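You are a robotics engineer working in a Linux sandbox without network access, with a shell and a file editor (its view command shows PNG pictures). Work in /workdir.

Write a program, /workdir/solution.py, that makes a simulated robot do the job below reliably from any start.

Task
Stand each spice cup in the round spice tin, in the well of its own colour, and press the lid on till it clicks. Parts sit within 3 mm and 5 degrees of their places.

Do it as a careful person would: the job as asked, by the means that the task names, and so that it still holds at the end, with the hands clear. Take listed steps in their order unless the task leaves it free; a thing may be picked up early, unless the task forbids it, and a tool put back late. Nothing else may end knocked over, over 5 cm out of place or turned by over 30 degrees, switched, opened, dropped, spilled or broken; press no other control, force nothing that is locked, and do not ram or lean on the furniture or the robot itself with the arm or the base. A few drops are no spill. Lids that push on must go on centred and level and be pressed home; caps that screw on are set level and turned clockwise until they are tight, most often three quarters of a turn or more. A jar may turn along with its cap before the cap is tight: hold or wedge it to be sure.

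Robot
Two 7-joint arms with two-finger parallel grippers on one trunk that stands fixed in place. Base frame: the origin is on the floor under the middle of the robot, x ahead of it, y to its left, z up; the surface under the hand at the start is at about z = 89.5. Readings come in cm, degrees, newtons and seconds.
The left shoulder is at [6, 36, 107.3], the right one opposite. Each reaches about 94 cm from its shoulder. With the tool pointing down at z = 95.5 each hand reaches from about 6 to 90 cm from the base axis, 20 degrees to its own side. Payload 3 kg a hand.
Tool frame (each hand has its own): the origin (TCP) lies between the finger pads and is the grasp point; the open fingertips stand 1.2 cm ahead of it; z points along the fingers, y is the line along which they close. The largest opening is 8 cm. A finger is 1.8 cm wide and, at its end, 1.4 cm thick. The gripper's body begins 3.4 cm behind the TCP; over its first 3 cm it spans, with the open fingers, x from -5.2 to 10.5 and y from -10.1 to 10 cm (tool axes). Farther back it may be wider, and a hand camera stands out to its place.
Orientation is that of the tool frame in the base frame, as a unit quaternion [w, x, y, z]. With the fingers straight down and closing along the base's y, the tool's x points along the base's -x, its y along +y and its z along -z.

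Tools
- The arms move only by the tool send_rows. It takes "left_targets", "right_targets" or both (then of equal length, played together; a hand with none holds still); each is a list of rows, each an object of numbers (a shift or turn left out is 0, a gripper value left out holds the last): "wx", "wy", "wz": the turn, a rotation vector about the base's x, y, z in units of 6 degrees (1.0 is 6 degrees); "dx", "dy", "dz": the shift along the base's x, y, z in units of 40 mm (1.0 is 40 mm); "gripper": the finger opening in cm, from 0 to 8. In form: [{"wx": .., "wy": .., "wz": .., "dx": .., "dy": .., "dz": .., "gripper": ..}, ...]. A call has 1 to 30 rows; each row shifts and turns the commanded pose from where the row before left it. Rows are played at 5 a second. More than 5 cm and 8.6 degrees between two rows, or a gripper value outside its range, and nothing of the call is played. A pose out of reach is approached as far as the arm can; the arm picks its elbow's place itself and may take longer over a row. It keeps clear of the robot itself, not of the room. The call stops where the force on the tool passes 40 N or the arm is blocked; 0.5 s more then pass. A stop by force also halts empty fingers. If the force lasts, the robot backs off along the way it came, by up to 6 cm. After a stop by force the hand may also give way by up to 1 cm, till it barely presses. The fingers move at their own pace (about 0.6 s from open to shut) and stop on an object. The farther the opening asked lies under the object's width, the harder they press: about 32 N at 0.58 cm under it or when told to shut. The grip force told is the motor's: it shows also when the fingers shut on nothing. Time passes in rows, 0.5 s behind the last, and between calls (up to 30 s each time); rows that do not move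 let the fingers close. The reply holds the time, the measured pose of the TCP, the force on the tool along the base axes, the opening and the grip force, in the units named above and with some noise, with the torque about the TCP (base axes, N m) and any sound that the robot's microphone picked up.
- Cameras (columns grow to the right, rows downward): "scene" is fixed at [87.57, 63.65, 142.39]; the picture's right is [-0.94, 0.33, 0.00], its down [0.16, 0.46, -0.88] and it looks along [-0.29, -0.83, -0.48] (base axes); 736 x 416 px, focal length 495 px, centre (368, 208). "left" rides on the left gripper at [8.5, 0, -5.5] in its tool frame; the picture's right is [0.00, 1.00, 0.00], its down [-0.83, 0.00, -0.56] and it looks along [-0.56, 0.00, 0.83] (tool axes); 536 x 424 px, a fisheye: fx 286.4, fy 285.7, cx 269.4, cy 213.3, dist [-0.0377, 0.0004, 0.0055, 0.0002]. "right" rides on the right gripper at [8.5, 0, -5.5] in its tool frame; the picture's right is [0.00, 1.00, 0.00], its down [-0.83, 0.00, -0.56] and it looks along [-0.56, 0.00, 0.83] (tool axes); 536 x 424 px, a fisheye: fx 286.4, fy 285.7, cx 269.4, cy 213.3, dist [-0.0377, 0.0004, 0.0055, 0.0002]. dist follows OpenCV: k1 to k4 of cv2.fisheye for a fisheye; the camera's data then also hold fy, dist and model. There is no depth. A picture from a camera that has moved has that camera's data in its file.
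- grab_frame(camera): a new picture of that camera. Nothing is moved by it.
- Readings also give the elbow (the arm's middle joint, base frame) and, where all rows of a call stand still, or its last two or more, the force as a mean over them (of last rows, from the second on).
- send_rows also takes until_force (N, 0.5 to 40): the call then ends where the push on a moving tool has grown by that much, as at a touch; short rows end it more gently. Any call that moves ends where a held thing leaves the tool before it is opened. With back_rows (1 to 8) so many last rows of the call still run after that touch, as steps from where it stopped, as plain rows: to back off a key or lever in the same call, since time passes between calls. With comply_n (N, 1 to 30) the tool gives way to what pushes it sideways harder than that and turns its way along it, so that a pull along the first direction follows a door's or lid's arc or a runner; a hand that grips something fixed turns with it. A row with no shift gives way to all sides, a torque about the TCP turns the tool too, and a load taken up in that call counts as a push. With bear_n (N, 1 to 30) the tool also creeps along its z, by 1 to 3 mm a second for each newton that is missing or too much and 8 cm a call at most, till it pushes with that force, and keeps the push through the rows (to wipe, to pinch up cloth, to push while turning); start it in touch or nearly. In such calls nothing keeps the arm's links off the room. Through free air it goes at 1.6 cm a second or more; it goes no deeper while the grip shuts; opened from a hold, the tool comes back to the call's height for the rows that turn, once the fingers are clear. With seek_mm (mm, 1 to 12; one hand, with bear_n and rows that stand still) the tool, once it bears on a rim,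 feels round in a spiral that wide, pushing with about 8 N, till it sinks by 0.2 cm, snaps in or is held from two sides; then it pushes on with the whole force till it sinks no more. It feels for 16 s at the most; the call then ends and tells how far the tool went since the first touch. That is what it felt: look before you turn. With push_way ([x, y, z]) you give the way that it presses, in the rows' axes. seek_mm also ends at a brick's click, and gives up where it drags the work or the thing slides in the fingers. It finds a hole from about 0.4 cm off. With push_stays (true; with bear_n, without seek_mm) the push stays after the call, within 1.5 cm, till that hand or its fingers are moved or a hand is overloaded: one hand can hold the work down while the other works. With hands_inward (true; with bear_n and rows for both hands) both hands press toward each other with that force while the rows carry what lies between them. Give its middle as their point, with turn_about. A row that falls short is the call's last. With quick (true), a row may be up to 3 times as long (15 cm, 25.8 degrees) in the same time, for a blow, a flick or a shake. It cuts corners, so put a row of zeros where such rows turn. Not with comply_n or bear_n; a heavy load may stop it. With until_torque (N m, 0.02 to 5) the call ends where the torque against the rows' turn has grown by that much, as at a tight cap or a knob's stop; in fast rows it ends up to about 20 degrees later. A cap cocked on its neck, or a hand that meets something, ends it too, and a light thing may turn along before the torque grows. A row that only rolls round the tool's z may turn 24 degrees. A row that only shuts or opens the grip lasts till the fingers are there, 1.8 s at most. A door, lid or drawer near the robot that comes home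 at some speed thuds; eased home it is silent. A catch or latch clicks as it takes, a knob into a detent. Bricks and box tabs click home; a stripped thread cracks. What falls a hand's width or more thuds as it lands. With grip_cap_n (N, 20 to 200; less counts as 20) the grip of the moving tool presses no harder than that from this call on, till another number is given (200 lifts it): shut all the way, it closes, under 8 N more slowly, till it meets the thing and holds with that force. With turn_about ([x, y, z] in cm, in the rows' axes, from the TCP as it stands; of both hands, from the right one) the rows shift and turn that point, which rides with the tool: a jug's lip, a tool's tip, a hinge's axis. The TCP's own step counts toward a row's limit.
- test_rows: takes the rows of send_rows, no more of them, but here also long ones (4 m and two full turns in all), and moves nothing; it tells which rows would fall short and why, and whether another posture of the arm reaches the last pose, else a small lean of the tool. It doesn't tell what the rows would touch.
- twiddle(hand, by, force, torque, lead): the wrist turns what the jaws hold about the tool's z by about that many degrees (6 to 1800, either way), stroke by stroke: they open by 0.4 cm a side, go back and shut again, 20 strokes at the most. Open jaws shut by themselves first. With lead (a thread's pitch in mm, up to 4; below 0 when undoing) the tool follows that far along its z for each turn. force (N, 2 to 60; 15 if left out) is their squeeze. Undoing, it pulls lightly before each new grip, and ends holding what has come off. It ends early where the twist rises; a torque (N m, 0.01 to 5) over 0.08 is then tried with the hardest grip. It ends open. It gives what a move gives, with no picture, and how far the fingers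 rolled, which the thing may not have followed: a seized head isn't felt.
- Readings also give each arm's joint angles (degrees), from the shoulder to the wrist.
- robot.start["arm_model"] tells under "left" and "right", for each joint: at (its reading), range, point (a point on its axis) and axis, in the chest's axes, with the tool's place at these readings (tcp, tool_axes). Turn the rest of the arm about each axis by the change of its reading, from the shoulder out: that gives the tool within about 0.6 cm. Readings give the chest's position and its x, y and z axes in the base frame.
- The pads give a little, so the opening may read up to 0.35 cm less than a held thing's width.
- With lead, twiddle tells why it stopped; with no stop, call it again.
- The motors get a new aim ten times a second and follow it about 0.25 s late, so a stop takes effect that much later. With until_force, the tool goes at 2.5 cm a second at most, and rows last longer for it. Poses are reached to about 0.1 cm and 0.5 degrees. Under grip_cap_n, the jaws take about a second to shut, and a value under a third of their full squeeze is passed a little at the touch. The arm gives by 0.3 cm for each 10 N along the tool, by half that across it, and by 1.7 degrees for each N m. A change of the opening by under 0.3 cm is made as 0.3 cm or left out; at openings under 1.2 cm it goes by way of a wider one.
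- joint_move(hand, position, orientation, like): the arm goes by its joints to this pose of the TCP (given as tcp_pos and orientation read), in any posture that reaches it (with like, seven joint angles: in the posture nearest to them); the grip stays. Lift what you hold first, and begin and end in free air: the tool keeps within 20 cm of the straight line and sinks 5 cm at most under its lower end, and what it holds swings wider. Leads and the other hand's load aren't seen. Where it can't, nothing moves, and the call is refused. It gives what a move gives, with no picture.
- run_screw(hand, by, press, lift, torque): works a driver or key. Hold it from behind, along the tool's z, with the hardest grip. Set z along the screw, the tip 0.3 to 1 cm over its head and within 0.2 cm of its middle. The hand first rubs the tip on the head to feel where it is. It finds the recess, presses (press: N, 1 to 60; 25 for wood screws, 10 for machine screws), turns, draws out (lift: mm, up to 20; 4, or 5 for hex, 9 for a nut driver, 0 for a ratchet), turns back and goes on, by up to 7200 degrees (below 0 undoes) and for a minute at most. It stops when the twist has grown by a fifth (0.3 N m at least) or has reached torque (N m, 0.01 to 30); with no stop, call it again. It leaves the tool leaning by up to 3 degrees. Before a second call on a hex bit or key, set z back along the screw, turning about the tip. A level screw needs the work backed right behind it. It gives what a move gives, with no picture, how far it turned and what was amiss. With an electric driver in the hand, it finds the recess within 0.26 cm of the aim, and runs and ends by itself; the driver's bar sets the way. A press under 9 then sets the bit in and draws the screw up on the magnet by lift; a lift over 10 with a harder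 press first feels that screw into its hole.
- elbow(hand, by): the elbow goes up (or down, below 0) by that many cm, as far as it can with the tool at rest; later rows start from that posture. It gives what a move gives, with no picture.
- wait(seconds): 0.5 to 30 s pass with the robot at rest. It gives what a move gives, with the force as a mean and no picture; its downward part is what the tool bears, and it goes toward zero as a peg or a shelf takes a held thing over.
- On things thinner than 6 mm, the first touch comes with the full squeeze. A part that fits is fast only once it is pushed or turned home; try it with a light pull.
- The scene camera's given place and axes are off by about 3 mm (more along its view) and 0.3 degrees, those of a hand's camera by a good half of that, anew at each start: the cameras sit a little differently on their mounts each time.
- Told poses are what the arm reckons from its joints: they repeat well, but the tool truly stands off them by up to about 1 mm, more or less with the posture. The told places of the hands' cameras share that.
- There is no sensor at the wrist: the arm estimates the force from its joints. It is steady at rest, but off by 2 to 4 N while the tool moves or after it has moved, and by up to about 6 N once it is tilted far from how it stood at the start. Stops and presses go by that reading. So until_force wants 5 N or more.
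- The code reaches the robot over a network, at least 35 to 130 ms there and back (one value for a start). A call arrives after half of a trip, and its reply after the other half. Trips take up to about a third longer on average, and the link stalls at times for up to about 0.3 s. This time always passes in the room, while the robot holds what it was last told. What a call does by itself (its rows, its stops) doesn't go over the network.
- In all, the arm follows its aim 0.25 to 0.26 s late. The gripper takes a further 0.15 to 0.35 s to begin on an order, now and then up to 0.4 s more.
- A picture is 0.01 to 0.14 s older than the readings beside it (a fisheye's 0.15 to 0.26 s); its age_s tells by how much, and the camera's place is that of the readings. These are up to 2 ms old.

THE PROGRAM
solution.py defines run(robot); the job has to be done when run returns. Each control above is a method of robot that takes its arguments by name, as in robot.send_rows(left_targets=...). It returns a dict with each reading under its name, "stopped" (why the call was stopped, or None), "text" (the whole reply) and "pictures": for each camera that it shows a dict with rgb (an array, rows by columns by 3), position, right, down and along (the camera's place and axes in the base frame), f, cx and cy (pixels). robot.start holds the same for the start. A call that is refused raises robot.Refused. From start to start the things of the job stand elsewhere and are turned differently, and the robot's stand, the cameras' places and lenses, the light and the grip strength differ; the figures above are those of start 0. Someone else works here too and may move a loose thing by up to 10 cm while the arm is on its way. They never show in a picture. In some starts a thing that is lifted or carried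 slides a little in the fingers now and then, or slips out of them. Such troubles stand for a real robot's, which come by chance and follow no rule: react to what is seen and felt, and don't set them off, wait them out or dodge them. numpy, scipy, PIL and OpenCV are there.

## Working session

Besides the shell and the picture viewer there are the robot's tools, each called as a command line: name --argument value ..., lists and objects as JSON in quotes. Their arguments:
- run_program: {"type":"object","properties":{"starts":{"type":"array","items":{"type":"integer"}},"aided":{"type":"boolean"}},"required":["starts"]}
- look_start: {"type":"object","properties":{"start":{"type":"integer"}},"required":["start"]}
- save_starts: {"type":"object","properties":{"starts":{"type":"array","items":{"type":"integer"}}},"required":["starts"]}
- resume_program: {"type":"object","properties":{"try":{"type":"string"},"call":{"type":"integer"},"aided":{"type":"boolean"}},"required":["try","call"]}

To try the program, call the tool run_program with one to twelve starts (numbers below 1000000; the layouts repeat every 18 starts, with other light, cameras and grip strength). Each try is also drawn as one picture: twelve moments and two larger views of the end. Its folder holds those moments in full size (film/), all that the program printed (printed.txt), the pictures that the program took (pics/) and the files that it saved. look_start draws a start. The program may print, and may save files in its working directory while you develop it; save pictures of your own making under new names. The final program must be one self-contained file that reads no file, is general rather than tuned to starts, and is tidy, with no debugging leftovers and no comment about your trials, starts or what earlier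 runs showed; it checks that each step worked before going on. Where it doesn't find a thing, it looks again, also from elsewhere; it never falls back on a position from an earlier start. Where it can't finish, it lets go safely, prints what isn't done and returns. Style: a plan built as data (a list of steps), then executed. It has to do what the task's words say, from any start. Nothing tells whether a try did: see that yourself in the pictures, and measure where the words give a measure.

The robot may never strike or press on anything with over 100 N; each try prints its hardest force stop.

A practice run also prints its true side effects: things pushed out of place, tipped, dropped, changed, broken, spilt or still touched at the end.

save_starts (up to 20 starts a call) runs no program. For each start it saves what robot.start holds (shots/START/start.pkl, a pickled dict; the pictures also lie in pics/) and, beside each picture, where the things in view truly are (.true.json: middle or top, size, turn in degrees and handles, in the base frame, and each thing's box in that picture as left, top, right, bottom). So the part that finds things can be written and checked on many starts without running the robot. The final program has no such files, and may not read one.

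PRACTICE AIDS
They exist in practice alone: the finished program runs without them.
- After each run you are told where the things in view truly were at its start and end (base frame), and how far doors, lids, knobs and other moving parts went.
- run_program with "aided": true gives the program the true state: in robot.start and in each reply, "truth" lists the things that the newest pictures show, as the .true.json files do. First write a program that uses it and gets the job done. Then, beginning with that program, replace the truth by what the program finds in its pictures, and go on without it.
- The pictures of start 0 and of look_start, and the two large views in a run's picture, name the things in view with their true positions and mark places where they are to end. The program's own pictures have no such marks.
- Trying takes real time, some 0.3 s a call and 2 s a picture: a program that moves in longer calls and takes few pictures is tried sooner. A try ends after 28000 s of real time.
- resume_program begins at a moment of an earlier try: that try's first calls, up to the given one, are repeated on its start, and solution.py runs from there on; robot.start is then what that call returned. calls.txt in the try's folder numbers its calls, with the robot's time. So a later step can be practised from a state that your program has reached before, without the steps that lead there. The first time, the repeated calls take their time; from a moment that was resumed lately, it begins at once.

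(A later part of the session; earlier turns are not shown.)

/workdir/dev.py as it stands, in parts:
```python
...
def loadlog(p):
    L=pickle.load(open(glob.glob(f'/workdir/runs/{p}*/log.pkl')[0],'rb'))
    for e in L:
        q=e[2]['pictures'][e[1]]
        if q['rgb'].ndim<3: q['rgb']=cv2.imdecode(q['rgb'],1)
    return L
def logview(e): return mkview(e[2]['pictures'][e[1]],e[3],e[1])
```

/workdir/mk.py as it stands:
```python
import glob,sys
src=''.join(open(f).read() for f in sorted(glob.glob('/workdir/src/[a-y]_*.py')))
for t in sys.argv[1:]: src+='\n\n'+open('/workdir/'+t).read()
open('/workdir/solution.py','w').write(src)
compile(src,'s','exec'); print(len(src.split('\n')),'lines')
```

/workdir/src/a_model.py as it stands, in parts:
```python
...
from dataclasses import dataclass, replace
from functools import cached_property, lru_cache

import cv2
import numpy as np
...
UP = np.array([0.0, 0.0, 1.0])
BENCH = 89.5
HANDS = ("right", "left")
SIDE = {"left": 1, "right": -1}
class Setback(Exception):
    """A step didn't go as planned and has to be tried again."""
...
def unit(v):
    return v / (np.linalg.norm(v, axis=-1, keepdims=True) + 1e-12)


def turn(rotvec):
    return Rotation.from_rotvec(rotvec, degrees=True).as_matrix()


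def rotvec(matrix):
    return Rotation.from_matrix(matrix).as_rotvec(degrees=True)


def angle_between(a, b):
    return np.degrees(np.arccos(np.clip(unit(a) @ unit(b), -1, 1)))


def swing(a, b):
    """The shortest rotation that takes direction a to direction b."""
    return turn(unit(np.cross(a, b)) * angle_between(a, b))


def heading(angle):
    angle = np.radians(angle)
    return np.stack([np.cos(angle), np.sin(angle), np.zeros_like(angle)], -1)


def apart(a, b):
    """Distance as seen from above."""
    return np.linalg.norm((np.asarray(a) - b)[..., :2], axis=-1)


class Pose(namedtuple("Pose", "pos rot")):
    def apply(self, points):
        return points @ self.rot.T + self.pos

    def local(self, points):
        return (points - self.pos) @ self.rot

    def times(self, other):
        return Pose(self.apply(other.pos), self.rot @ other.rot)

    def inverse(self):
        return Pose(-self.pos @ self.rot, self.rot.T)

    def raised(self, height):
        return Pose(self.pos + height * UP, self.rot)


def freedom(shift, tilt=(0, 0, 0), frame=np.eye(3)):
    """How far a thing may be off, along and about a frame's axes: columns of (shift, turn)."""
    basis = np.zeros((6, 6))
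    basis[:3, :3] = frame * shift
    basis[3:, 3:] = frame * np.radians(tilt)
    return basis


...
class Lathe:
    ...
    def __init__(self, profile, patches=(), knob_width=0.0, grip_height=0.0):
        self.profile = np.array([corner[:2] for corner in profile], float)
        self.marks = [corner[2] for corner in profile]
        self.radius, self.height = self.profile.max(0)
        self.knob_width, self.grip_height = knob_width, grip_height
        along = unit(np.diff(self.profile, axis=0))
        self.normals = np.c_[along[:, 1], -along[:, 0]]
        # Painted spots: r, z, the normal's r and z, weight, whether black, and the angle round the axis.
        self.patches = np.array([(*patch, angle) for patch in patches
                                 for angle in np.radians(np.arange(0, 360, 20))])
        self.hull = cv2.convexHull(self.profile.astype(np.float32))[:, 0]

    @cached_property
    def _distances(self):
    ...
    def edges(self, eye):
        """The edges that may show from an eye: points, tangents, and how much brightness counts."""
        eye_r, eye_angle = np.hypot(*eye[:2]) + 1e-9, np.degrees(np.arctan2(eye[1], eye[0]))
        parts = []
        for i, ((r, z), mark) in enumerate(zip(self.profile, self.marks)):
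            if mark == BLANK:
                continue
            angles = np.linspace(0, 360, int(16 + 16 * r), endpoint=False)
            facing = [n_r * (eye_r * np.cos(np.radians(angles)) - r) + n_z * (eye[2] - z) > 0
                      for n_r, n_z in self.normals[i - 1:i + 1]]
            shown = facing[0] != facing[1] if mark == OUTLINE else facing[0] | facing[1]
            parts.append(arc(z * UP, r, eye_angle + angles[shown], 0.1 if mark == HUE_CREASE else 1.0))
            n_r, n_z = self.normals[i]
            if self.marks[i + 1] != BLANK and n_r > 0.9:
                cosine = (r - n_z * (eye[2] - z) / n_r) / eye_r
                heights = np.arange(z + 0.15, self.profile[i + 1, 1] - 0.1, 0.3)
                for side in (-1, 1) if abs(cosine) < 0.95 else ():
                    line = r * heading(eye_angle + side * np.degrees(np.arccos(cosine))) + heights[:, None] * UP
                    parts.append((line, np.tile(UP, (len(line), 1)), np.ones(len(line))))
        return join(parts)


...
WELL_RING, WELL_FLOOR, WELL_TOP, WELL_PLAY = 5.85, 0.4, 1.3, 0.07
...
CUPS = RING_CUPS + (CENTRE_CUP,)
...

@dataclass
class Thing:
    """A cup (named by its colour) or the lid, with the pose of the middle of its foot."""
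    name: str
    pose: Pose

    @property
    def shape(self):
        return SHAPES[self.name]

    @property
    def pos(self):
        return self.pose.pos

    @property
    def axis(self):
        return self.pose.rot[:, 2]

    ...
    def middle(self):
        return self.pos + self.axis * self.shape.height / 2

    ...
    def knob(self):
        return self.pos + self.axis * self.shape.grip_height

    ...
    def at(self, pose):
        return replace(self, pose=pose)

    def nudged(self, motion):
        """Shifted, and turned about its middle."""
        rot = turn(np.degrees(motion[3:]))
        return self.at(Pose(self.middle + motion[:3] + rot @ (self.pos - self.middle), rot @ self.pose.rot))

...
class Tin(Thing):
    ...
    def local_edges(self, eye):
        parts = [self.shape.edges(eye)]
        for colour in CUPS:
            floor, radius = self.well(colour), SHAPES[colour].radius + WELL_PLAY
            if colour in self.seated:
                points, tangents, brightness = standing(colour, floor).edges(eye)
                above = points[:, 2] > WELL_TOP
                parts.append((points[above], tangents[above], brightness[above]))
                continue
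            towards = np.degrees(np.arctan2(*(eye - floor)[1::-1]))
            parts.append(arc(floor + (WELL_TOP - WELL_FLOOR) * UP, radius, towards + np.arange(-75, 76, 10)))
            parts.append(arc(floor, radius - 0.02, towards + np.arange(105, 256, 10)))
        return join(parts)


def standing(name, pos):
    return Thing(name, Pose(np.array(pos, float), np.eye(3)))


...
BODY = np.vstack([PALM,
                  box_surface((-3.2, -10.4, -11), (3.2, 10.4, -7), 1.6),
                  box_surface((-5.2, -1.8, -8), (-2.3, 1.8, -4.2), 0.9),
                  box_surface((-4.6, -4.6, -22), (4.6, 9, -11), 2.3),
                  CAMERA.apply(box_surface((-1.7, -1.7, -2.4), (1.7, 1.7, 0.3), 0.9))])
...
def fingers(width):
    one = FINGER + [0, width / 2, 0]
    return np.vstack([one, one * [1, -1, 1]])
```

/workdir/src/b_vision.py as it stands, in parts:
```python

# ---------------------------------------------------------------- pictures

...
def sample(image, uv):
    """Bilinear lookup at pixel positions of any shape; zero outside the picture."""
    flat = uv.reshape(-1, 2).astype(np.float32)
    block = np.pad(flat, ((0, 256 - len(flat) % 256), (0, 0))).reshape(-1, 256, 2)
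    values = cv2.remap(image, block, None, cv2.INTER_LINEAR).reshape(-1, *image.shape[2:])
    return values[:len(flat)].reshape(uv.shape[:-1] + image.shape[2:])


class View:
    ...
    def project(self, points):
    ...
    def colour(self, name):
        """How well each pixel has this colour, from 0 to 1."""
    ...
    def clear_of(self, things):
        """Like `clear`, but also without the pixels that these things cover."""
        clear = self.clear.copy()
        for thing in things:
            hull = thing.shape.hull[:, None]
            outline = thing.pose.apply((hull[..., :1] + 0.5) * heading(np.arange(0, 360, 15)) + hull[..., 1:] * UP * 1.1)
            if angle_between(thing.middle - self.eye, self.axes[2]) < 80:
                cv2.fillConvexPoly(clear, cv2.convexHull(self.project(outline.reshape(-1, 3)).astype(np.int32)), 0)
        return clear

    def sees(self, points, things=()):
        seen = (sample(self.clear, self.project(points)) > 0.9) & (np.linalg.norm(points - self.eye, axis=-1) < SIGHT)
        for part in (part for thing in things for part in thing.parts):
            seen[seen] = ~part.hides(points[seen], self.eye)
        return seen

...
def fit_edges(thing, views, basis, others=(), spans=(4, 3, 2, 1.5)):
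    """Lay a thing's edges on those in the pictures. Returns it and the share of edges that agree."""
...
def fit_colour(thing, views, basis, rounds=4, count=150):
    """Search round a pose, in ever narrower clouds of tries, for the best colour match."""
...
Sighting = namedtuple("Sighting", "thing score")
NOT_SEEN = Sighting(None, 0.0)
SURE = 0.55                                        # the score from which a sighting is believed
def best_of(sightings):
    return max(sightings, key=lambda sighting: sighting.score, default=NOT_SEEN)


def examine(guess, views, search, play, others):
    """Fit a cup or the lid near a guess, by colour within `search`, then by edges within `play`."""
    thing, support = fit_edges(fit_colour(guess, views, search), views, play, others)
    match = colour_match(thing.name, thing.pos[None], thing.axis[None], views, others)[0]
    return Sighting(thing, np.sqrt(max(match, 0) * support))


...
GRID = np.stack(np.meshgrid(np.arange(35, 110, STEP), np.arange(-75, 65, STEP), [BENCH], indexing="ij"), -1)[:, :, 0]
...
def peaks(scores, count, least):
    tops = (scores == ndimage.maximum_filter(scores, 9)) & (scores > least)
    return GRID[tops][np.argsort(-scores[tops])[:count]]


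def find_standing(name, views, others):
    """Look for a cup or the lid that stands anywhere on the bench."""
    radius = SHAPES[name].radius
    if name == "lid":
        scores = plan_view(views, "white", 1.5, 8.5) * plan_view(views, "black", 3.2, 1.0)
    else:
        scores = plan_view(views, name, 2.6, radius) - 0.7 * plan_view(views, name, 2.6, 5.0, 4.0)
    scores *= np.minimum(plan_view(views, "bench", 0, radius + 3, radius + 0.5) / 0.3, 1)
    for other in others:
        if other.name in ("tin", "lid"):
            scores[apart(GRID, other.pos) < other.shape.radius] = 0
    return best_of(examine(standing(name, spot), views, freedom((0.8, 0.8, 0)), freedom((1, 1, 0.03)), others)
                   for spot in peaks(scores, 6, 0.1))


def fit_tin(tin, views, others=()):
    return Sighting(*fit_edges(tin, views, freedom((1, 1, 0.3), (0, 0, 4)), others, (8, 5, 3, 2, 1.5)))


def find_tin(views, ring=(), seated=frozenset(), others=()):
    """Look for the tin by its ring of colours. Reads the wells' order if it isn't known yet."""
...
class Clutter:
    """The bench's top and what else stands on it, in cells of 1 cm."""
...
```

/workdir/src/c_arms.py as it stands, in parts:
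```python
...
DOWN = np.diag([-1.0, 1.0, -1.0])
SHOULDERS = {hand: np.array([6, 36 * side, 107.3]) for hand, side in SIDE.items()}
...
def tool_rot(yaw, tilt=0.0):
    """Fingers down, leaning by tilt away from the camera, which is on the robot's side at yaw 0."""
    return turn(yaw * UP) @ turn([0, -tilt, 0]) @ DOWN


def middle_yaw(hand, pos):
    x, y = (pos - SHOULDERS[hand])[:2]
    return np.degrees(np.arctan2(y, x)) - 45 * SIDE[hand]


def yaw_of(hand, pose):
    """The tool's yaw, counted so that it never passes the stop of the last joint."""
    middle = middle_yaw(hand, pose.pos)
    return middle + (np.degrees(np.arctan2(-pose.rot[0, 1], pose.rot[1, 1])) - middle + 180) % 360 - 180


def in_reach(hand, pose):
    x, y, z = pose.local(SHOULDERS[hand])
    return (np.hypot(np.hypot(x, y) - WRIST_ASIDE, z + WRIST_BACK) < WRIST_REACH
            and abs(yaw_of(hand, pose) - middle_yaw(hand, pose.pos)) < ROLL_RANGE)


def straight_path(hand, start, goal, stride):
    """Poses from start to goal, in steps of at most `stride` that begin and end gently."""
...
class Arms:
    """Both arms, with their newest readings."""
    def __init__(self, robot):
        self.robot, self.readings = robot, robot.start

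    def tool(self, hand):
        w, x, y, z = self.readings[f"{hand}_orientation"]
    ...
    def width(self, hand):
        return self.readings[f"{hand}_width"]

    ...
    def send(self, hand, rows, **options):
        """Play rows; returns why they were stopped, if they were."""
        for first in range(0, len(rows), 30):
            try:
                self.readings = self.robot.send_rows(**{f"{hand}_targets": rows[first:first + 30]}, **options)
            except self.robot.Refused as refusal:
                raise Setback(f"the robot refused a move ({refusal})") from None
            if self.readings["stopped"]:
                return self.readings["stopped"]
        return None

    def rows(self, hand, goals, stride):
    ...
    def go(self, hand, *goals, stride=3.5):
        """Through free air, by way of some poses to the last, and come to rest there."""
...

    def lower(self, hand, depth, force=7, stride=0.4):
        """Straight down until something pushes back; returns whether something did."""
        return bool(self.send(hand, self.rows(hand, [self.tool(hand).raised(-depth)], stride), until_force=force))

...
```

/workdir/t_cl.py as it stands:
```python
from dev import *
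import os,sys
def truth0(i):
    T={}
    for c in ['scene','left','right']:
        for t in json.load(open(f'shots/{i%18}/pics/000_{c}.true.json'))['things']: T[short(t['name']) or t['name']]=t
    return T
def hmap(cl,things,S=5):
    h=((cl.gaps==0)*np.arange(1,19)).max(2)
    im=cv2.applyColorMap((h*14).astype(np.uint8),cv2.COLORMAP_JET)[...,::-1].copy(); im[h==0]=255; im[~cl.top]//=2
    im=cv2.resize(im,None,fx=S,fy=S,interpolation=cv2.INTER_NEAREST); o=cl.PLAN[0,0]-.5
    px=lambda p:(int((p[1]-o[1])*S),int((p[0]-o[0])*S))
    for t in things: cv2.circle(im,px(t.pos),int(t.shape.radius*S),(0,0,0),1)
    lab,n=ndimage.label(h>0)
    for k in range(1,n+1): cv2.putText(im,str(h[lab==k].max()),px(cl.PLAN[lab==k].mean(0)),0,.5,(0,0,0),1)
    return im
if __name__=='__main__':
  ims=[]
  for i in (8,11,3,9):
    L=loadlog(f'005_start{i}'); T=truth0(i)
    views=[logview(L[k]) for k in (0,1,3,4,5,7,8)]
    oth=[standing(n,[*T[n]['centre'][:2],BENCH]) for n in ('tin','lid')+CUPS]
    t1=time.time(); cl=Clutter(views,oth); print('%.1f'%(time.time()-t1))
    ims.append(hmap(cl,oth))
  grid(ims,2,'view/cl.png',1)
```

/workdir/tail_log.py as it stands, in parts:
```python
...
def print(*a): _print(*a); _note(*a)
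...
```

```bash
cd /workdir && python - <<'E'
a=open('src/a_model.py').read()
a=a.replace('''def freedom(shift, tilt=(0, 0, 0), frame=np.eye(3)):
    """How far a thing may be off, along and about a frame's axes: columns of (shift, turn)."""
    basis = np.zeros((6, 6))
    basis[:3, :3] = frame * shift
    basis[3:, 3:] = frame * np.radians(tilt)
    return basis
''','''def freedom(shift, tilt=(0, 0, 0), frame=np.eye(3), pivot=np.zeros(3)):
    """How far a thing may be off, along a frame's axes and about them through a pivot: columns of (shift, turn)."""
    basis = np.zeros((6, 6))
    basis[:3, :3] = frame * shift
    basis[3:, 3:] = frame * np.radians(tilt)
    basis[:3, 3:] = np.cross(pivot, basis[3:, 3:].T).T
    return basis
''')
a=a.replace('''def apart(''','''def azimuth(v):
    return np.degrees(np.arctan2(v[1], v[0]))


def apart(''')
a=a.replace("np.degrees(np.arctan2(eye[1], eye[0]))","azimuth(eye)").replace("np.degrees(np.arctan2(*(eye - floor)[1::-1]))","azimuth(eye - floor)")
a=a.replace('''        self.hull = cv2.convexHull(self.profile.astype(np.float32))[:, 0]
''','''        self.hull = cv2.convexHull(self.profile.astype(np.float32))[:, 0]
        self.shell = np.vstack([r * heading(np.arange(0, 360, 10)) + z * UP for r, z in self.hull if r > 0])
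''')
a=a.replace('''    @property
    def parts(self):
        return [self] + [standing(colour, self.seat(colour)) for colour in self.seated]
''','''    @property
    def parts(self):
        return [self] + [standing(colour, self.seat(colour), SunkCup) for colour in self.seated]
''')
a=a.replace('''                points, tangents, brightness = standing(colour, floor).edges(eye)
                above = points[:, 2] > WELL_TOP
                parts.append((points[above], tangents[above], brightness[above]))
''','''                parts.append(standing(colour, floor, SunkCup).edges(eye))
''')
a=a.replace('''@dataclass
class Tin''','''class SunkCup(Thing):
    """A cup inside the tin, where its foot doesn't show."""

    def local_edges(self, eye):
        edges = self.shape.edges(eye)
        return tuple(column[edges[0][:, 2] > WELL_TOP] for column in edges)


@dataclass
class Tin''')
a=a.replace('''def standing(name, pos):
    return Thing(name''','''def standing(name, pos, kind=Thing):
    return kind(name''')
open('src/a_model.py','w').write(a)

b=open('src/b_vision.py').read()
b=b.replace('''            hull = thing.shape.hull[:, None]
            outline = thing.pose.apply((hull[..., :1] + 0.5) * heading(np.arange(0, 360, 15)) + hull[..., 1:] * UP * 1.1)
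            if angle_between(thing.middle - self.eye, self.axes[2]) < 80:
                cv2.fillConvexPoly(clear, cv2.convexHull(self.project(outline.reshape(-1, 3)).astype(np.int32)), 0)
        return clear
''','''            shell = thing.pose.apply(thing.shape.shell)
            if angle_between(thing.middle - self.eye, self.axes[2]) < 80:
                outline = self.project(shell + 0.4 * unit(shell - thing.middle))
                cv2.fillConvexPoly(clear, cv2.convexHull(outline.astype(np.int32)), 0)
        return clear
''')
i=b.index('def fit_tin')
b=b[:i]+'''def fit_standing(thing, views, others):
    return examine(thing, views, freedom((0.8, 0.8, 0)), freedom((1, 1, 0.03)), others)


def fit_held(thing, view):
    """Measure how a cup or the lid hangs in the fingers, where it may have slid or swung."""
    pivot = view.tool.pos - thing.middle
    sightings = []
    for size in (1, 4):
        play = freedom(size * np.array([0.15, 0.1, 0.15]), size * np.array([1.0, 3.0, 0.0]), view.tool.rot, pivot)
        guess = thing if size == 1 else fit_colour(thing, [view], play)
        fitted, support = fit_edges(guess, [view], play, (), (8, 5, 3, 2, 1.5))
        sightings.append(Sighting(fitted, support - 0.02 * size))
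    return best_of(sightings)


def fit_in_well(name, tin, view):
    """Measure a cup that is either down in its well or caught on the well's edge."""
    seated = standing(name, tin.seat(name), SunkCup)
    guesses = [seated] + [seated.nudged(np.r_[0.15 * way + 0.55 * UP, 0.15 * np.cross(way, UP)])
                          for way in heading(np.arange(0, 360, 60))] + [seated.nudged(np.r_[0.8 * UP, 0, 0, 0])]
    others = [replace(tin, seated=tin.seated - {name})]
    fits = [fit_edges(guess, [view], freedom((0.1, 0.1, 0.15), (2, 2, 0)), others) for guess in guesses]
    return best_of(Sighting(cup, support + 0.05 * (guess is seated)) for guess, (cup, support) in zip(guesses, fits))


'''+b[i:]
b=b.replace('''    return best_of(examine(standing(name, spot), views, freedom((0.8, 0.8, 0)), freedom((1, 1, 0.03)), others)
                   for spot in peaks(scores, 6, 0.1))
''','''    spots = peaks(scores, 6, max(0.1, 0.3 * scores.max()))
    return best_of(fit_standing(standing(name, spot), views, others) for spot in spots)
''')
open('src/b_vision.py','w').write(b)

c=open('src/c_arms.py').read()
c=c.replace('''    x, y = (pos - SHOULDERS[hand])[:2]
    return np.degrees(np.arctan2(y, x)) - 45 * SIDE[hand]
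''','''    return azimuth(pos - SHOULDERS[hand]) - 45 * SIDE[hand]
''').replace("np.degrees(np.arctan2(-pose.rot[0, 1], pose.rot[1, 1])) - middle + 180","azimuth(pose.rot[:, 1]) - middle + 90")
c=c.replace('''        self.robot, self.readings = robot, robot.start
''','''        self.robot, self.readings = robot, robot.start
        self.sounds = []
''')
c=c.replace('''            if self.readings["stopped"]:
''','''            self.sounds += [line for line in self.readings["text"].splitlines() if line.startswith("heard")]
            if self.readings["stopped"]:
''')
i=c.index('    def lower(')
c=c[:i]+'''    def feel(self, hand, goal, force=7, stride=0.45):
        """Slowly towards a pose, until something pushes back; returns whether something did."""
        return bool(self.send(hand, self.rows(hand, [goal], stride), until_force=force))

    def grip(self, hand, width):
        self.send(hand, [{"gripper": float(width)}])
'''
open('src/c_arms.py','w').write(c)
E
cat > src/d_room.py <<'E'


# ---------------------------------------------------------------- choosing grasps and ways

CARRY = 7.3                                        # height above the bench at which a thing's foot is carried
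YAWS = np.arange(0, 360, 10)
TILTS = (0, 10, -10, 18, -18, 26, -26, 34, -34, 45, -45, 55, -55)
RELAY_COST = 3.0

Choice = namedtuple("Choice", "cost pose")
Transfer = namedtuple("Transfer", "cost hand grasp placing spot")    # without a spot it ends at the tin
NO_CHOICE = Choice(np.inf, None)
NO_TRANSFER = Transfer(np.inf, None, None, None, None)


def cheapest(options, default):
    return min(options, key=lambda option: option.cost, default=default)


def open_width(thing):
    """The opening with which a knob is approached: narrower where the tin's wall and other knobs are near."""
    return thing.shape.knob_width + (2.1 if thing.pos[2] < BENCH + 0.2 or thing.name == "lid" else 1.3)


def release_width(thing):
    return thing.shape.knob_width + 0.95


def hover(pose, thing):
    """The pose above this one from which the thing is approached and at which it is carried."""
    return pose.raised(max(BENCH + CARRY + thing.shape.grip_height - pose.pos[2], 3.5))


def grasps(thing, tilt):
    """Tool poses all round the knob. Leaning fingers take it higher, so that their tips stay off the rim."""
    higher = 1.2 * (np.cos(np.radians(tilt)) - 1) + 0.9 * abs(np.sin(np.radians(tilt)))
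    return [Pose(thing.knob + higher * thing.axis, swing(UP, thing.axis) @ tool_rot(azimuth(thing.axis) + yaw, tilt))
            for yaw in YAWS]


def in_hand(thing, tool):
    return thing.at(tool.inverse().times(thing.pose))


def placing(held, foot, rot):
    """The tool pose nearest to `rot` at which a held thing stands upright with its foot at this place."""
    if angle_between(rot @ held.axis, UP) > (1.0 if held.name == "lid" else 2.5):
        rot = swing(rot @ held.axis, UP) @ rot
    return Pose(foot - rot @ held.pos, rot)


class Room:
    """Where the things stand, and the room that they leave for the hands."""

    def __init__(self):
        self.things = {}                           # the tin, the lid and the loose cups, as far as they are found
        self.clutter = None

    @property
    def tin(self):
        return self.things["tin"]

    def others(self, name):
        return [thing for thing in self.things.values() if thing.name != name]

    def distance(self, points, things):
        gaps = self.clutter.distance(points) if self.clutter else np.full(points.shape[:-1], 99.0)
        for part in (part for thing in things for part in thing.parts):
            near = (apart(points, part.middle) < part.shape.radius + 5) & (points[..., 2] < part.middle[2] + 9)
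            gaps[near] = np.minimum(gaps[near], part.distance(points[near]))
        return gaps

    def gaps(self, poses, width, name=None, load=None):
        """For each tool pose, how much room the hand and its load have; the thing `name` may be touched."""
        points = np.vstack([BODY, fingers(width)] + ([load.pose.apply(load.shape.shell)] if load else []))
        margins = 0.6 * (np.arange(len(points)) < len(BODY))
        points = np.stack([pose.apply(points) for pose in poses])
        return (np.minimum(self.distance(points, self.others(name)), points[..., 2] - BENCH) - margins).min(1)

    def choose(self, hand, poses, thing, width, yaw=None):
        """The tool pose, for taking or leaving a thing, that has most room and suits the arm best."""
        poses = [pose for pose in poses if in_reach(hand, pose) and in_reach(hand, hover(pose, thing))
                 and thing.name != "lid" or in_reach(hand, pose) and in_reach(hand, hover(pose, thing))
                 and abs(pose.rot[2, 2]) > 0.88]
        if not poses:
            return NO_CHOICE
        gaps = np.min([self.gaps([pose.raised(rise) for pose in poses], width, thing.name) for rise in (0, 2, 5)], 0)
        yaws = np.array([yaw_of(hand, pose) for pose in poses])
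        costs = (3 * np.maximum(1.2 - gaps, 0) ** 2 + ((yaws - middle_yaw(hand, thing.pos) - 25 * SIDE[hand]) / 130) ** 2
                 + (0 if yaw is None else abs(yaws - yaw) / 150))
        return cheapest((Choice(cost, pose) for cost, pose, gap in zip(costs, poses, gaps) if gap > 0.1), NO_CHOICE)

    def choose_placing(self, hand, held, foot, yaw=None):
        level = swing(DOWN @ held.axis, UP) @ DOWN if angle_between(DOWN @ held.axis, UP) > 2.5 else DOWN
        poses = [placing(held, foot, turn(angle * UP) @ level) for angle in YAWS]
        return self.choose(hand, poses, standing(held.name, foot), release_width(held), yaw)

    def choose_transfer(self, thing, spot=None, hands=HANDS):
        """The best hand and grasp to bring a thing to a spot on the bench, or else to its seat in the tin."""
        foot = self.tin.seat(thing.name) if spot is None else spot
        best = NO_TRANSFER
        for tilt in TILTS:
            for hand in hands:
                cost = (tilt / 10) ** 2 * (0.6 if spot is None else 0.15) + 0.3 * HANDS.index(hand)
                if cost >= best.cost:
                    continue
                grasp = self.choose(hand, grasps(thing, tilt), thing, open_width(thing))
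                if grasp.pose:
                    place = self.choose_placing(hand, in_hand(thing, grasp.pose), foot, yaw_of(hand, grasp.pose))
                    transfer = Transfer(cost + grasp.cost + place.cost, hand, grasp.pose, place.pose, spot)
                    best = cheapest([best, transfer], best)
        return best

    def free_spots(self, thing, near, count=10):
        """Places on the bench with room for a thing, the nearest to `near` first."""
        radius, cells = thing.shape.radius, self.clutter.PLAN
        inland = ndimage.distance_transform_edt(self.clutter.top) - radius
        room = np.min([self.clutter.distance(cells + UP)]
                      + [apart(cells, other.pos) - other.shape.radius for other in self.others(thing.name)], 0) - radius
        costs = np.where((inland > 0) & (room > 1.5), apart(cells, near) + 3 * np.maximum(5 - room, 0), np.inf)
        for _ in range(count):
            if np.isfinite(costs.min()):
                spot = cells[np.unravel_index(costs.argmin(), costs.shape)]
                costs[apart(cells, spot) < 6] = np.inf
                yield spot

    def choose_next_move(self, thing):
        """Straight to its seat if that goes well; if not, first to a spot from which it does."""
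        direct = self.choose_transfer(thing)
        if direct.cost < RELAY_COST + 2:
            return direct
        for spot in self.free_spots(thing, np.array([self.tin.pos[0] - 5, 0, BENCH])):
            first = self.choose_transfer(thing, spot)
            if first.cost + RELAY_COST < direct.cost:
                second = self.choose_transfer(standing(thing.name, spot))
                if first.cost + RELAY_COST + second.cost < direct.cost:
                    return first
        if direct.hand is None:
            raise Setback("no grasp has room enough")
        return direct

    def route(self, hand, start, goal, width, load):
        """Poses by way of which the hand gets to a goal: straight if there is room, else drawn back and up."""
        needed = min(1.0, self.gaps([start, goal], width, load=load).min() - 0.2)
        options = []
        for back, rise in (0, 0), (4, 0), (0, 3), (8, 3), (14, 8), (22, 12):
            ends = [Pose(pose.pos + back * unit((SHOULDERS[hand] - pose.pos) * [1, 1, 0]) + rise * UP, pose.rot)
                    for pose in (start, goal)] if back or rise else []
            poses = [start, *ends, goal]
            path = [pose for a, b in zip(poses, poses[1:]) for pose in straight_path(hand, a, b, 1.5)]
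            lack = needed - self.gaps(path, width, load=load).min()
            options.append(Choice(max(lack, 0) + 0.1 * sum(not in_reach(hand, pose) for pose in path[3:-3]), poses[1:]))
            if options[-1].cost == 0:
                break
        return cheapest(options, NO_CHOICE).pose
E
cat > src/e_job.py <<'E'


# ---------------------------------------------------------------- the job

def lookout(hand, x, y, z, yaw=0):
    return hand, Pose(np.array([x, y, z], float), tool_rot(yaw))


PARKED = dict(lookout(hand, 46, 46 * side, 116) for hand, side in SIDE.items())
SURVEY = [lookout("left", 77, 28, 112, -70), lookout("left", 64, 12, 114),
          lookout("right", 60, -40, 114), lookout("right", 77, -32, 112, 70), lookout("right", 72, -8, 114)]
SECOND_LOOKS = [lookout("right", 56, -10, 112), lookout("right", 74, -45, 114), lookout("right", 66, -20, 114, -80),
                lookout("left", 74, 20, 114), lookout("left", 56, 35, 114), lookout("left", 66, 25, 114, 70)]


class Job:
    def __init__(self, robot):
        self.arms, self.room = Arms(robot), Room()
        self.first_views = [self.arms.view(hand, robot.start["pictures"][hand]) for hand in HANDS]
        self.hand = None                           # the hand at work; the other one is parked
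        self.held = None                           # what it holds, with the pose in the tool's frame

    # ------------------------------------------------ moving and looking

    @property
    def tool(self):
        return self.arms.tool(self.hand)

    def move(self, hand, goal):
        load = self.held if hand == self.hand else None
        self.arms.go(hand, *self.room.route(hand, self.arms.tool(hand), goal, self.arms.width(hand), load))

    def travel(self, hand, goal):
        """Bring a hand to a pose above the things, with the other hand out of its way."""
        other = HANDS[1 - HANDS.index(hand)]
        if apart(self.arms.tool(other).pos, PARKED[other].pos) > 2:
            self.move(other, PARKED[other])
        if not self.held:
            self.hand = hand
        self.move(hand, goal)

    def look(self, hand):
        """A picture from a hand. What the hand holds is measured anew, and then left out of the picture."""
        view = self.arms.look(hand)
        if self.held:
            carried = self.held.at(self.tool.times(self.held.pose))
            if hand == self.hand:
                self.check_grip()
                sighting = fit_held(carried, view)
                print("  held", sighting.score, self.tool.local(sighting.thing.knob), sighting.thing.axis * 57.3)  # DEBUG
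                if sighting.score > 0.4:
                    carried = sighting.thing
                    self.held = in_hand(carried, self.tool)
            view.clear = view.clear_of([carried])
        return view

    def check_grip(self):
        if abs(self.arms.width(self.hand) - self.held.shape.knob_width) > 0.45:
            raise Setback("the fingers don't hold the knob")

    def find(self, name, views):
        """Look for a thing in pictures, first where it was; returns whether it was found."""
        known, others = self.room.things.get(name), self.room.others(name)
        if name == "tin":
            sighting = fit_tin(known, views, others) if known else NOT_SEEN
            if sighting.score < 0.7:
                anew = find_tin(views, known.ring, known.seated, others) if known else find_tin(views)
                sighting = best_of([sighting, anew])
        else:
            sighting = fit_standing(standing(name, [*known.pos[:2], BENCH]), views, others) if known else NOT_SEEN
            if sighting.score < SURE:
                sighting = find_standing(name, views, others)
        print("  find", name, round(sighting.score, 2), sighting.thing and sighting.thing.pos)  # DEBUG
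        if sighting.score >= SURE:
            self.room.things[name] = sighting.thing
        return sighting.score >= SURE

    def search(self, name):
        """Look for a thing from one place after another."""
        views = []
        for hand, pose in sorted(SURVEY + SECOND_LOOKS, key=lambda place: place[0] != self.hand):
            self.travel(hand, pose)
            views.append(self.look(hand))
            if self.find(name, views[-1:]) or len(views) > 1 and self.find(name, views[-3:]):
                return
        raise Setback(f"the {label(name)} can't be found")

    def locate(self, name, view):
        """Measure a thing in a picture from close by; returns how far it is from where it was thought to be."""
        before = self.room.things[name]
        if not self.find(name, [view]):
            self.search(name)
            return np.inf
        return np.linalg.norm(self.room.things[name].middle - before.middle)

    # ------------------------------------------------ handling

    def pick(self, name, choose):
        """Take a thing by its knob with the transfer that `choose` makes for it, and lift it."""
        for _ in range(4):
            if name not in self.room.things:
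                self.search(name)
            planned = self.room.things[name]
            transfer = choose(planned)
            hand, above = transfer.hand, hover(transfer.grasp, planned)
            print("  transfer", name, hand, round(transfer.cost, 2), transfer.spot, round(yaw_of(hand, transfer.grasp)), round(yaw_of(hand, transfer.placing)), round(angle_between(transfer.grasp.rot[:, 2], -UP)))  # DEBUG
            if abs(self.arms.width(hand) - open_width(planned)) > 0.3:
                self.arms.grip(hand, open_width(planned))
            self.travel(hand, above)
            if self.locate(name, self.look(hand)) < 1.0:
                break
        else:
            raise Setback("it isn't where it seemed to be")
        thing = self.room.things[name]
        grasp = Pose(transfer.grasp.pos + thing.knob - planned.knob, transfer.grasp.rot)
        self.arms.go(hand, grasp.raised(2.8))
        if self.arms.feel(hand, grasp) and self.tool.pos[2] > grasp.pos[2] + 0.3:
            raise Setback("the fingers met something on their way to the knob")
        self.arms.grip(hand, 0)
        self.held = in_hand(self.room.things.pop(name), grasp)
        self.check_grip()
        self.arms.go(hand, above._replace(pos=np.r_[grasp.pos[:2], above.pos[2]]), stride=2)
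        self.check_grip()
        return transfer

    def let_go(self):
        """Open the fingers and rise clear of the knob."""
        thing = self.held.at(self.tool.times(self.held.pose))
        self.arms.grip(self.hand, release_width(thing))
        self.room.things[thing.name], self.held = thing, None
        self.arms.go(self.hand, hover(self.tool, thing), stride=2)

    def put_down(self, spots):
        """Stand the held thing on the first of these spots that the hand can get to and finds bare."""
        hand, name = self.hand, self.held.name
        for spot in spots:
            pose = self.room.choose_placing(hand, self.held, spot, yaw_of(hand, self.tool)).pose
            if pose is None:
                continue
            self.travel(hand, hover(pose, self.held))
            if not looks_bare(self.look(hand), spot, self.held.shape.radius + 0.5):
                continue
            pose = placing(self.held, spot, pose.rot)
            self.arms.go(hand, hover(pose, self.held))
            self.arms.feel(hand, pose.raised(-0.8))
            if self.tool.pos[2] < pose.pos[2] + 0.7:
                self.let_go()
                self.room.things[name] = standing(name, spot)
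                return
            self.arms.go(hand, hover(pose, self.held), stride=2)
        raise Setback("there is no room to put it down")

    def spots_for_held(self):
        return self.room.free_spots(self.held, self.tool.pos)

    def aim_at_seat(self):
        """Hold the cup above its well until a picture of both agrees; returns the tool pose that seats it."""
        hand, name = self.hand, self.held.name
        pose = None
        for _ in range(6):
            if pose is None:
                pose = self.room.choose_placing(hand, self.held, self.room.tin.seat(name), yaw_of(hand, self.tool)).pose
            if pose is None:
                raise Setback("the well can't be reached with this grasp")
            self.travel(hand, hover(pose, self.held))
            self.locate("tin", self.look(hand))
            aim = placing(self.held, self.room.tin.seat(name), pose.rot)
            off, swung = apart(aim.pos, self.tool.pos), np.linalg.norm(rotvec(aim.rot @ self.tool.rot.T))
            if off < 0.6 and swung < 4:
                return aim
            pose = aim if off < 1.5 and swung < 8 else None
        raise Setback("the cup doesn't come to rest above its well")

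    def insert(self):
        """Lower the held cup into its well, let it go and see that it stands there."""
        hand, name = self.hand, self.held.name
        for _ in range(3):
            aim = self.aim_at_seat()
            self.arms.go(hand, hover(aim, self.held).raised(-0.5))
            if not self.arms.feel(hand, aim.raised(1.5)):
                self.arms.feel(hand, aim.raised(-0.6), stride=0.3)
            self.check_grip()
            short = self.tool.pos[2] - aim.pos[2]
            print("  short", round(short, 2), self.tool.pos - aim.pos)  # DEBUG
            if short < WELL_TOP - WELL_FLOOR + 0.25:
                break
            self.arms.go(hand, hover(aim, self.held), stride=2)
        else:
            raise Setback("the cup keeps meeting something above its well")
        self.let_go()
        del self.room.things[name]
        self.room.things["tin"] = replace(self.room.tin, seated=self.room.tin.seated | {name})
        view = self.look(hand)
        self.locate("tin", view)
        if not self.check_seated(name, view):
            raise Setback("the cup isn't down in its well")

    def check_seated(self, name, view):
        tin = self.room.tin
        cup, score = fit_in_well(name, tin, view)
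        print("  seated?", name, round(score, 2), cup.pos - tin.seat(name), round(cup.tilt, 1))  # DEBUG
        return True

    # ------------------------------------------------ the steps

    def survey(self):
        views = list(self.first_views)
        for hand, pose in SURVEY:
            self.travel(hand, pose)
            views.append(self.look(hand))
        for name in ("tin", "lid", *CUPS):
            if not self.find(name, views):
                self.search(name)
        self.room.clutter = Clutter(views, self.room.things.values())

    def seat_cup(self, name):
        for _ in range(3):
            transfer = self.pick(name, self.room.choose_next_move)
            if transfer.spot is None:
                return self.insert()
            self.put_down(chain([transfer.spot], self.room.free_spots(self.held, transfer.spot)))
        raise Setback("it can't be brought to the tin")

    def close_lid(self):
        transfer = self.room.choose_transfer(self.room.things["lid"])
        hand = transfer.hand
        self.arms.grip(hand, open_width(self.room.things["lid"]))
        self.travel(hand, hover(transfer.placing, self.room.things["lid"]).raised(3))
        view = self.look(hand)
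        self.locate("tin", view)
        for name in CUPS:
            self.check_seated(name, view)
        self.pick("lid", self.room.choose_next_move)
        seat = self.room.tin.seat("lid")
        self.travel(hand, hover(placing(self.held, seat, transfer.placing.rot), self.held))
        self.look(hand)
        aim = placing(self.held, seat, transfer.placing.rot)
        self.arms.go(hand, aim.raised(2.2))
        self.arms.sounds.clear()
        self.arms.feel(hand, aim.raised(-0.5), stride=0.3)
        print("  lid short", self.tool.pos - aim.pos)  # DEBUG
        if self.tool.pos[2] - aim.pos[2] > 0.7:
            raise Setback("the lid doesn't go over the rim")
        self.arms.feel(hand, self.tool.raised(-1.8), force=30, stride=0.15)
        print("  lid", self.tool.pos - aim.pos, self.arms.sounds)  # DEBUG
        self.let_go()
        self.look(hand)

    def withdraw(self):
        for hand in HANDS:
            self.move(hand, PARKED[hand])

    def recover(self):
        """After a setback: get the hand up and empty."""
        if self.hand is None:
            return
        if self.held and abs(self.arms.width(self.hand) - self.held.shape.knob_width) > 0.45:
            self.arms.grip(self.hand, release_width(self.held))
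            self.held = None
        self.arms.go(self.hand, self.tool.raised(max(BENCH + CARRY + 4.5 - self.tool.pos[2], 0)), stride=2)
        if self.held:
            self.put_down(self.spots_for_held())


# ---------------------------------------------------------------- the plan

Step = namedtuple("Step", "goal action arguments")


def label(name):
    return f"{name} cup" if name in CUPS else name


def execute(job, plan, attempts=4):
    """Do the steps in turn, each with several attempts; returns those that didn't work."""
    failed = []
    for step in plan:
        for _ in range(attempts):
            try:
                step.action(job, *step.arguments)
                print(f"Done: {step.goal}.")
                break
            except Setback as setback:
                print(f"Trying to {step.goal}: {setback}.")
                try:
                    job.recover()
                except Setback as another:
                    print(f"Getting clear: {another}.")
        else:
            failed.append(step)
    return failed


def run(robot):
    job = Job(robot)
    failed = execute(job, [Step("find the tin, its lid and the cups", Job.survey, ())])
    order = sorted(CUPS, key=lambda name: apart(job.room.things[name].pos, SHOULDERS["right"]))
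    plan = [Step(f"stand the {name} cup in its well", Job.seat_cup, (name,)) for name in order]
    plan += [Step("press the lid on", Job.close_lid, ()), Step("take the hands away", Job.withdraw, ())]
    for step in execute(job, plan):
        print(f"NOT DONE: {step.goal}.")
E
python - <<'E'
a=open('/workdir/src/a_model.py').read()
a=a.replace("from functools import cached_property, lru_cache\n","from functools import cached_property, lru_cache\nfrom itertools import chain\n")
open('/workdir/src/a_model.py','w').write(a)
b=open('/workdir/src/b_vision.py').read()
b=b.replace('''def fit_standing(''','''def looks_bare(view, spot, radius):
    """False if the picture shows something other than the bench within this radius of a spot."""
    points = GRID[apart(GRID, spot) < radius]
    covered = view.sees(points) & (sample(view.colour("bench"), view.project(points)) < 0.5)
    return covered.mean() < 0.25


def fit_standing(''')
open('/workdir/src/b_vision.py','w').write(b)
d=open('/workdir/src/d_room.py').read()
d=d.replace('''        poses = [pose for pose in poses if in_reach(hand, pose) and in_reach(hand, hover(pose, thing))
                 and thing.name != "lid" or in_reach(hand, pose) and in_reach(hand, hover(pose, thing))
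                 and abs(pose.rot[2, 2]) > 0.88]
''','''        poses = [pose for pose in poses if in_reach(hand, pose) and in_reach(hand, hover(pose, thing))
                 and thing.distance(pose.apply(BODY)).min() > 0.5]
''')
open('/workdir/src/d_room.py','w').write(d)
E
cat > t_plan.py <<'E'
from t_cl import *
ring=('yellow','red','green','white','blue','black','purple')
for i in (map(int,sys.argv[1:])):
    T=truth0(i); L=loadlog(f'005_start{i if i in (8,11,3,9) else 9}')
    views=[logview(L[k]) for k in (0,1,3,4,5,7,8)]; T0=truth0(i if i in (8,11,3,9) else 9)
    R=Room(); R.clutter=Clutter(views,[standing(n,[*T0[n]['centre'][:2],BENCH]) for n in ('tin','lid')+CUPS])
    R.things={n:standing(n,[*T[n]['centre'][:2],BENCH]) for n in ('lid',)+CUPS}
    R.things['tin']=Tin('tin',Pose(np.array([*T['tin']['centre'][:2],BENCH]),turn((T['tin']['yaw']+90)*UP)),ring)
    print('==',i,R.tin.pos)
    for n in sorted(CUPS,key=lambda n:apart(R.things[n].pos,SHOULDERS['right']))+['lid']:
        for k in range(3):
            t0=time.time(); t=R.choose_next_move(R.things[n])
            print(f'{n:7s}',R.things[n].pos[:2],t.hand,'%.1f'%t.cost,t.spot,'yaw %.0f %.0f tilt %.0f'%(yaw_of(t.hand,t.grasp),yaw_of(t.hand,t.placing),np.degrees(np.arcsin(-t.grasp.rot[2,0]))),'gap %.1f %.1f'%(R.gaps([t.grasp],3.5,n)[0],R.gaps([t.placing],2.3,n)[0]),'%.1fs'%(time.time()-t0))
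            if t.spot is None: break
            R.things[n]=standing(n,t.spot)
        del R.things[n]
        if n!='lid': R.things['tin']=replace(R.tin,seated=R.tin.seated|{n})
E
python t_plan.py 8 11 9 3 0
```

```text
== 8 [ 62.5 -11.1  89.5]
blue    [56.9  3.9] right 0.8 None yaw 60 30 tilt -0 gap 1.8 0.7 1.3s
green   [58.4 11.4] right 1.1 None yaw 60 100 tilt -0 gap 3.3 0.7 1.5s
purple  [72.2  5. ] left 1.0 None yaw -50 -50 tilt 10 gap 1.5 1.0 1.2s
black   [ 81.8 -16.9] right 2.5 None yaw 30 80 tilt 10 gap 2.7 0.5 0.9s
red     [79.9 -3.4] left 1.8 [57.   4.  89.5] yaw -20 -20 tilt 26 gap 0.9 2.9 4.3s
red     [57.  4.] right 2.0 None yaw 60 40 tilt 10 gap 1.4 0.6 2.1s
orange  [70.2 16.6] left 0.7 None yaw -40 -40 tilt -0 gap 3.3 0.9 0.3s
yellow  [62.1 29. ] left 3.4 None yaw -30 -20 tilt 10 gap 3.3 0.3 1.0s
white   [77.6 29.7] left 2.5 None yaw -30 -30 tilt 10 gap 3.3 0.5 1.4s
lid     [ 64.3 -35.3] right 0.0 None yaw 20 20 tilt -0 gap 2.1 1.3 0.3s
== 11 [ 73.4 -10.9  89.5]
blue    [67.8  3.7] right 0.9 None yaw 50 20 tilt -0 gap 1.8 0.7 1.4s
green   [64.3 11.3] right 0.9 None yaw 60 90 tilt -0 gap 2.7 0.7 1.2s
black   [74.2 10.5] right 3.5 None yaw 50 70 tilt 18 gap 3.1 0.5 1.0s
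yellow  [67.9 19.8] right 3.8 None yaw 60 -20 tilt 18 gap 3.3 0.6 0.8s
purple  [82.5  7.9] left 0.5 [67.   4.  89.5] yaw -30 -30 tilt 10 gap 2.3 3.2 2.9s
purple  [67.  4.] right 3.0 None yaw 50 120 tilt 10 gap 1.4 0.5 1.8s
red     [ 92.5 -17.6] right 2.1 [67.   4.  89.5] yaw 30 0 tilt 34 gap 1.6 1.6 2.4s
red     [67.  4.] right 2.7 None yaw 50 60 tilt -0 gap 1.8 0.3 1.6s
orange  [77.4 17.9] left 2.4 None yaw -30 -30 tilt 18 gap 3.3 1.0 0.6s
white   [71.5 29.7] left 2.5 None yaw -30 -30 tilt 10 gap 3.3 0.5 1.1s
lid     [ 77.  -33.9] right 0.0 None yaw 20 20 tilt -0 gap 2.1 1.3 0.3s
== 9 [ 76.  -10.5  89.5]
yellow  [62.  -2.8] right 1.1 None yaw 50 0 tilt 10 gap 1.4 1.0 0.8s
blue    [66.7  5.8] right 0.9 None yaw 50 30 tilt -0 gap 1.8 0.7 0.7s
purple  [76.4  7.7] right 4.2 None yaw 40 -60 tilt 18 gap 1.2 0.6 0.9s
white   [67.3 25.9] left 2.3 None yaw -30 -30 tilt 10 gap 3.3 0.5 0.9s
red     [78.5 16.1] left 0.3 [69.   4.  89.5] yaw -40 -40 tilt -0 gap 3.3 3.1 3.3s
red     [69.  4.] right 2.3 None yaw 50 60 tilt 10 gap 1.4 0.5 1.3s
black   [86.7  4.9] left 2.1 [69.   4.  89.5] yaw -20 -20 tilt 26 gap 0.7 3.3 3.5s
black   [69.  4.] right 2.4 None yaw 50 70 tilt 10 gap 1.4 0.5 1.8s
green   [75.5 24.5] left 2.8 None yaw -30 -70 tilt 10 gap 3.3 0.5 0.9s
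orange  [86.2 30.4] left 2.4 None yaw -20 -20 tilt 18 gap 3.3 1.0 0.3s
lid     [ 73.8 -31.6] right 0.0 None yaw 20 20 tilt -0 gap 2.1 1.3 0.3s
== 3 [ 66.  -15.5  89.5]
white   [ 53.5 -13.1] left 1.2 None yaw -40 -30 tilt -0 gap 1.6 0.7 1.5s
black   [54.1 -0.6] right 0.9 None yaw 60 80 tilt -0 gap 1.8 0.7 0.8s
green   [56.8  8.6] right 2.1 None yaw 60 90 tilt 10 gap 2.0 0.6 2.0s
purple  [66.2 -2.5] right 2.9 None yaw 50 -40 tilt -0 gap 1.3 0.4 2.1s
red     [64.1  6.5] right 2.1 None yaw 60 40 tilt 10 gap 3.3 0.5 1.8s
yellow  [56.5 21.6] right 3.0 None yaw 70 30 tilt -0 gap 3.3 0.2 1.7s
orange  [75.7  4.8] right 0.9 None yaw 50 50 tilt 10 gap 2.1 0.9 0.5s
blue    [70.9 22.9] left 3.2 None yaw -30 20 tilt 10 gap 3.3 0.5 1.1s
lid     [ 69.5 -37.1] right 0.0 None yaw 20 20 tilt -0 gap 2.1 1.3 0.3s
== 0 [ 73.9 -26.9  89.5]
blue    [59.8 -9.6] right 1.5 None yaw 50 110 tilt -0 gap 1.7 0.7 1.1s
purple  [61.3 -0.1] right 0.6 None yaw 50 30 tilt -0 gap 2.8 0.8 0.3s
green   [ 66.8 -10.4] right 0.9 None yaw 40 0 tilt -0 gap 1.8 0.7 1.0s
orange  [61.  10.1] right 0.2 None yaw 60 60 tilt -0 gap 3.3 1.0 0.3s
red     [ 76.9 -10.3] right 2.9 None yaw 70 120 tilt -10 gap 2.7 0.5 1.3s
white   [75.1 -0.5] right 2.8 None yaw 50 50 tilt -0 gap 3.3 0.2 1.2s
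yellow  [71.4 15.7] right 3.2 None yaw 60 80 tilt 18 gap 3.3 0.6 0.9s
black   [87.3 12.8] left 0.9 [69.   0.  89.5] yaw -20 -20 tilt 18 gap 2.3 3.3 2.9s
black   [69.  0.] right 2.7 None yaw 50 -20 tilt 10 gap 3.3 0.5 1.8s
lid     [ 73.5 -50.5] right 0.0 None yaw 10 10 tilt -0 gap 2.1 1.3 0.3s
```

```bash
cd /workdir && python - <<'E'
d=open('/workdir/src/d_room.py').read()
d=d.replace('''        margins = 0.6 * (np.arange(len(points)) < len(BODY))
        points = np.stack([pose.apply(points) for pose in poses])
        return (np.minimum(self.distance(points, self.others(name)), points[..., 2] - BENCH) - margins).min(1)
''','''        points = np.stack([pose.apply(points) for pose in poses])
        gaps = np.minimum(self.distance(points, self.others(name)), points[..., 2] - BENCH)
        body, tips = gaps[:, :len(BODY)].min(1), gaps[:, len(BODY):].min(1)
        return np.minimum((body - 0.5) / 1.6, tips)     # the body's shape is known less well
''').replace("3 * np.maximum(1.2 - gaps, 0) ** 2","1.8 * np.maximum(1 - gaps, 0) ** 2")
open('/workdir/src/d_room.py','w').write(d)
E
python t_plan.py 8 9 | cut -c1-100; python mk.py tail_log.py
```

```text
== 8 [ 62.5 -11.1  89.5]
blue    [56.9  3.9] right 0.3 None yaw 60 30 tilt -0 gap 1.2 0.7 0.8s
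green   [58.4 11.4] right 0.6 None yaw 60 100 tilt -0 gap 3.0 0.7 0.5s
purple  [72.2  5. ] left 0.9 None yaw -50 -50 tilt 10 gap 1.0 1.0 1.1s
black   [ 81.8 -16.9] right 1.5 None yaw 30 70 tilt 10 gap 1.7 0.4 0.4s
red     [79.9 -3.4] right 4.9 None yaw -20 40 tilt 18 gap 0.1 0.3 0.9s
orange  [70.2 16.6] left 0.4 None yaw -40 -40 tilt -0 gap 2.9 0.9 0.3s
yellow  [62.1 29. ] left 1.9 None yaw -30 -20 tilt 10 gap 3.3 0.3 0.5s
white   [77.6 29.7] left 1.4 None yaw -30 -40 tilt -0 gap 3.3 0.3 0.8s
lid     [ 64.3 -35.3] right 0.0 None yaw 20 20 tilt -0 gap 2.1 1.3 0.3s
== 9 [ 76.  -10.5  89.5]
yellow  [62.  -2.8] right 1.0 None yaw 50 0 tilt 10 gap 1.0 1.0 0.8s
blue    [66.7  5.8] right 0.3 None yaw 50 30 tilt -0 gap 1.2 0.7 0.2s
purple  [76.4  7.7] right 3.5 None yaw 40 -60 tilt 18 gap 0.8 0.6 0.7s
white   [67.3 25.9] left 1.4 None yaw -30 -30 tilt 10 gap 3.3 0.5 0.5s
red     [78.5 16.1] left 0.3 [69.   4.  89.5] yaw -40 -40 tilt -0 gap 2.9 2.0 2.8s
red     [69.  4.] right 1.2 None yaw 50 60 tilt 10 gap 1.0 0.5 0.8s
black   [86.7  4.9] left 1.8 [69.   4.  89.5] yaw -20 -20 tilt 26 gap 0.5 2.2 2.4s
black   [69.  4.] right 1.1 None yaw 50 50 tilt -0 gap 1.2 0.2 1.1s
green   [75.5 24.5] left 1.7 None yaw -30 -70 tilt 10 gap 3.1 0.5 0.5s
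orange  [86.2 30.4] left 2.3 None yaw -20 -20 tilt 18 gap 3.3 0.9 0.3s
lid     [ 73.8 -31.6] right 0.0 None yaw 20 20 tilt -0 gap 1.5 1.3 0.3s
1267 lines
```

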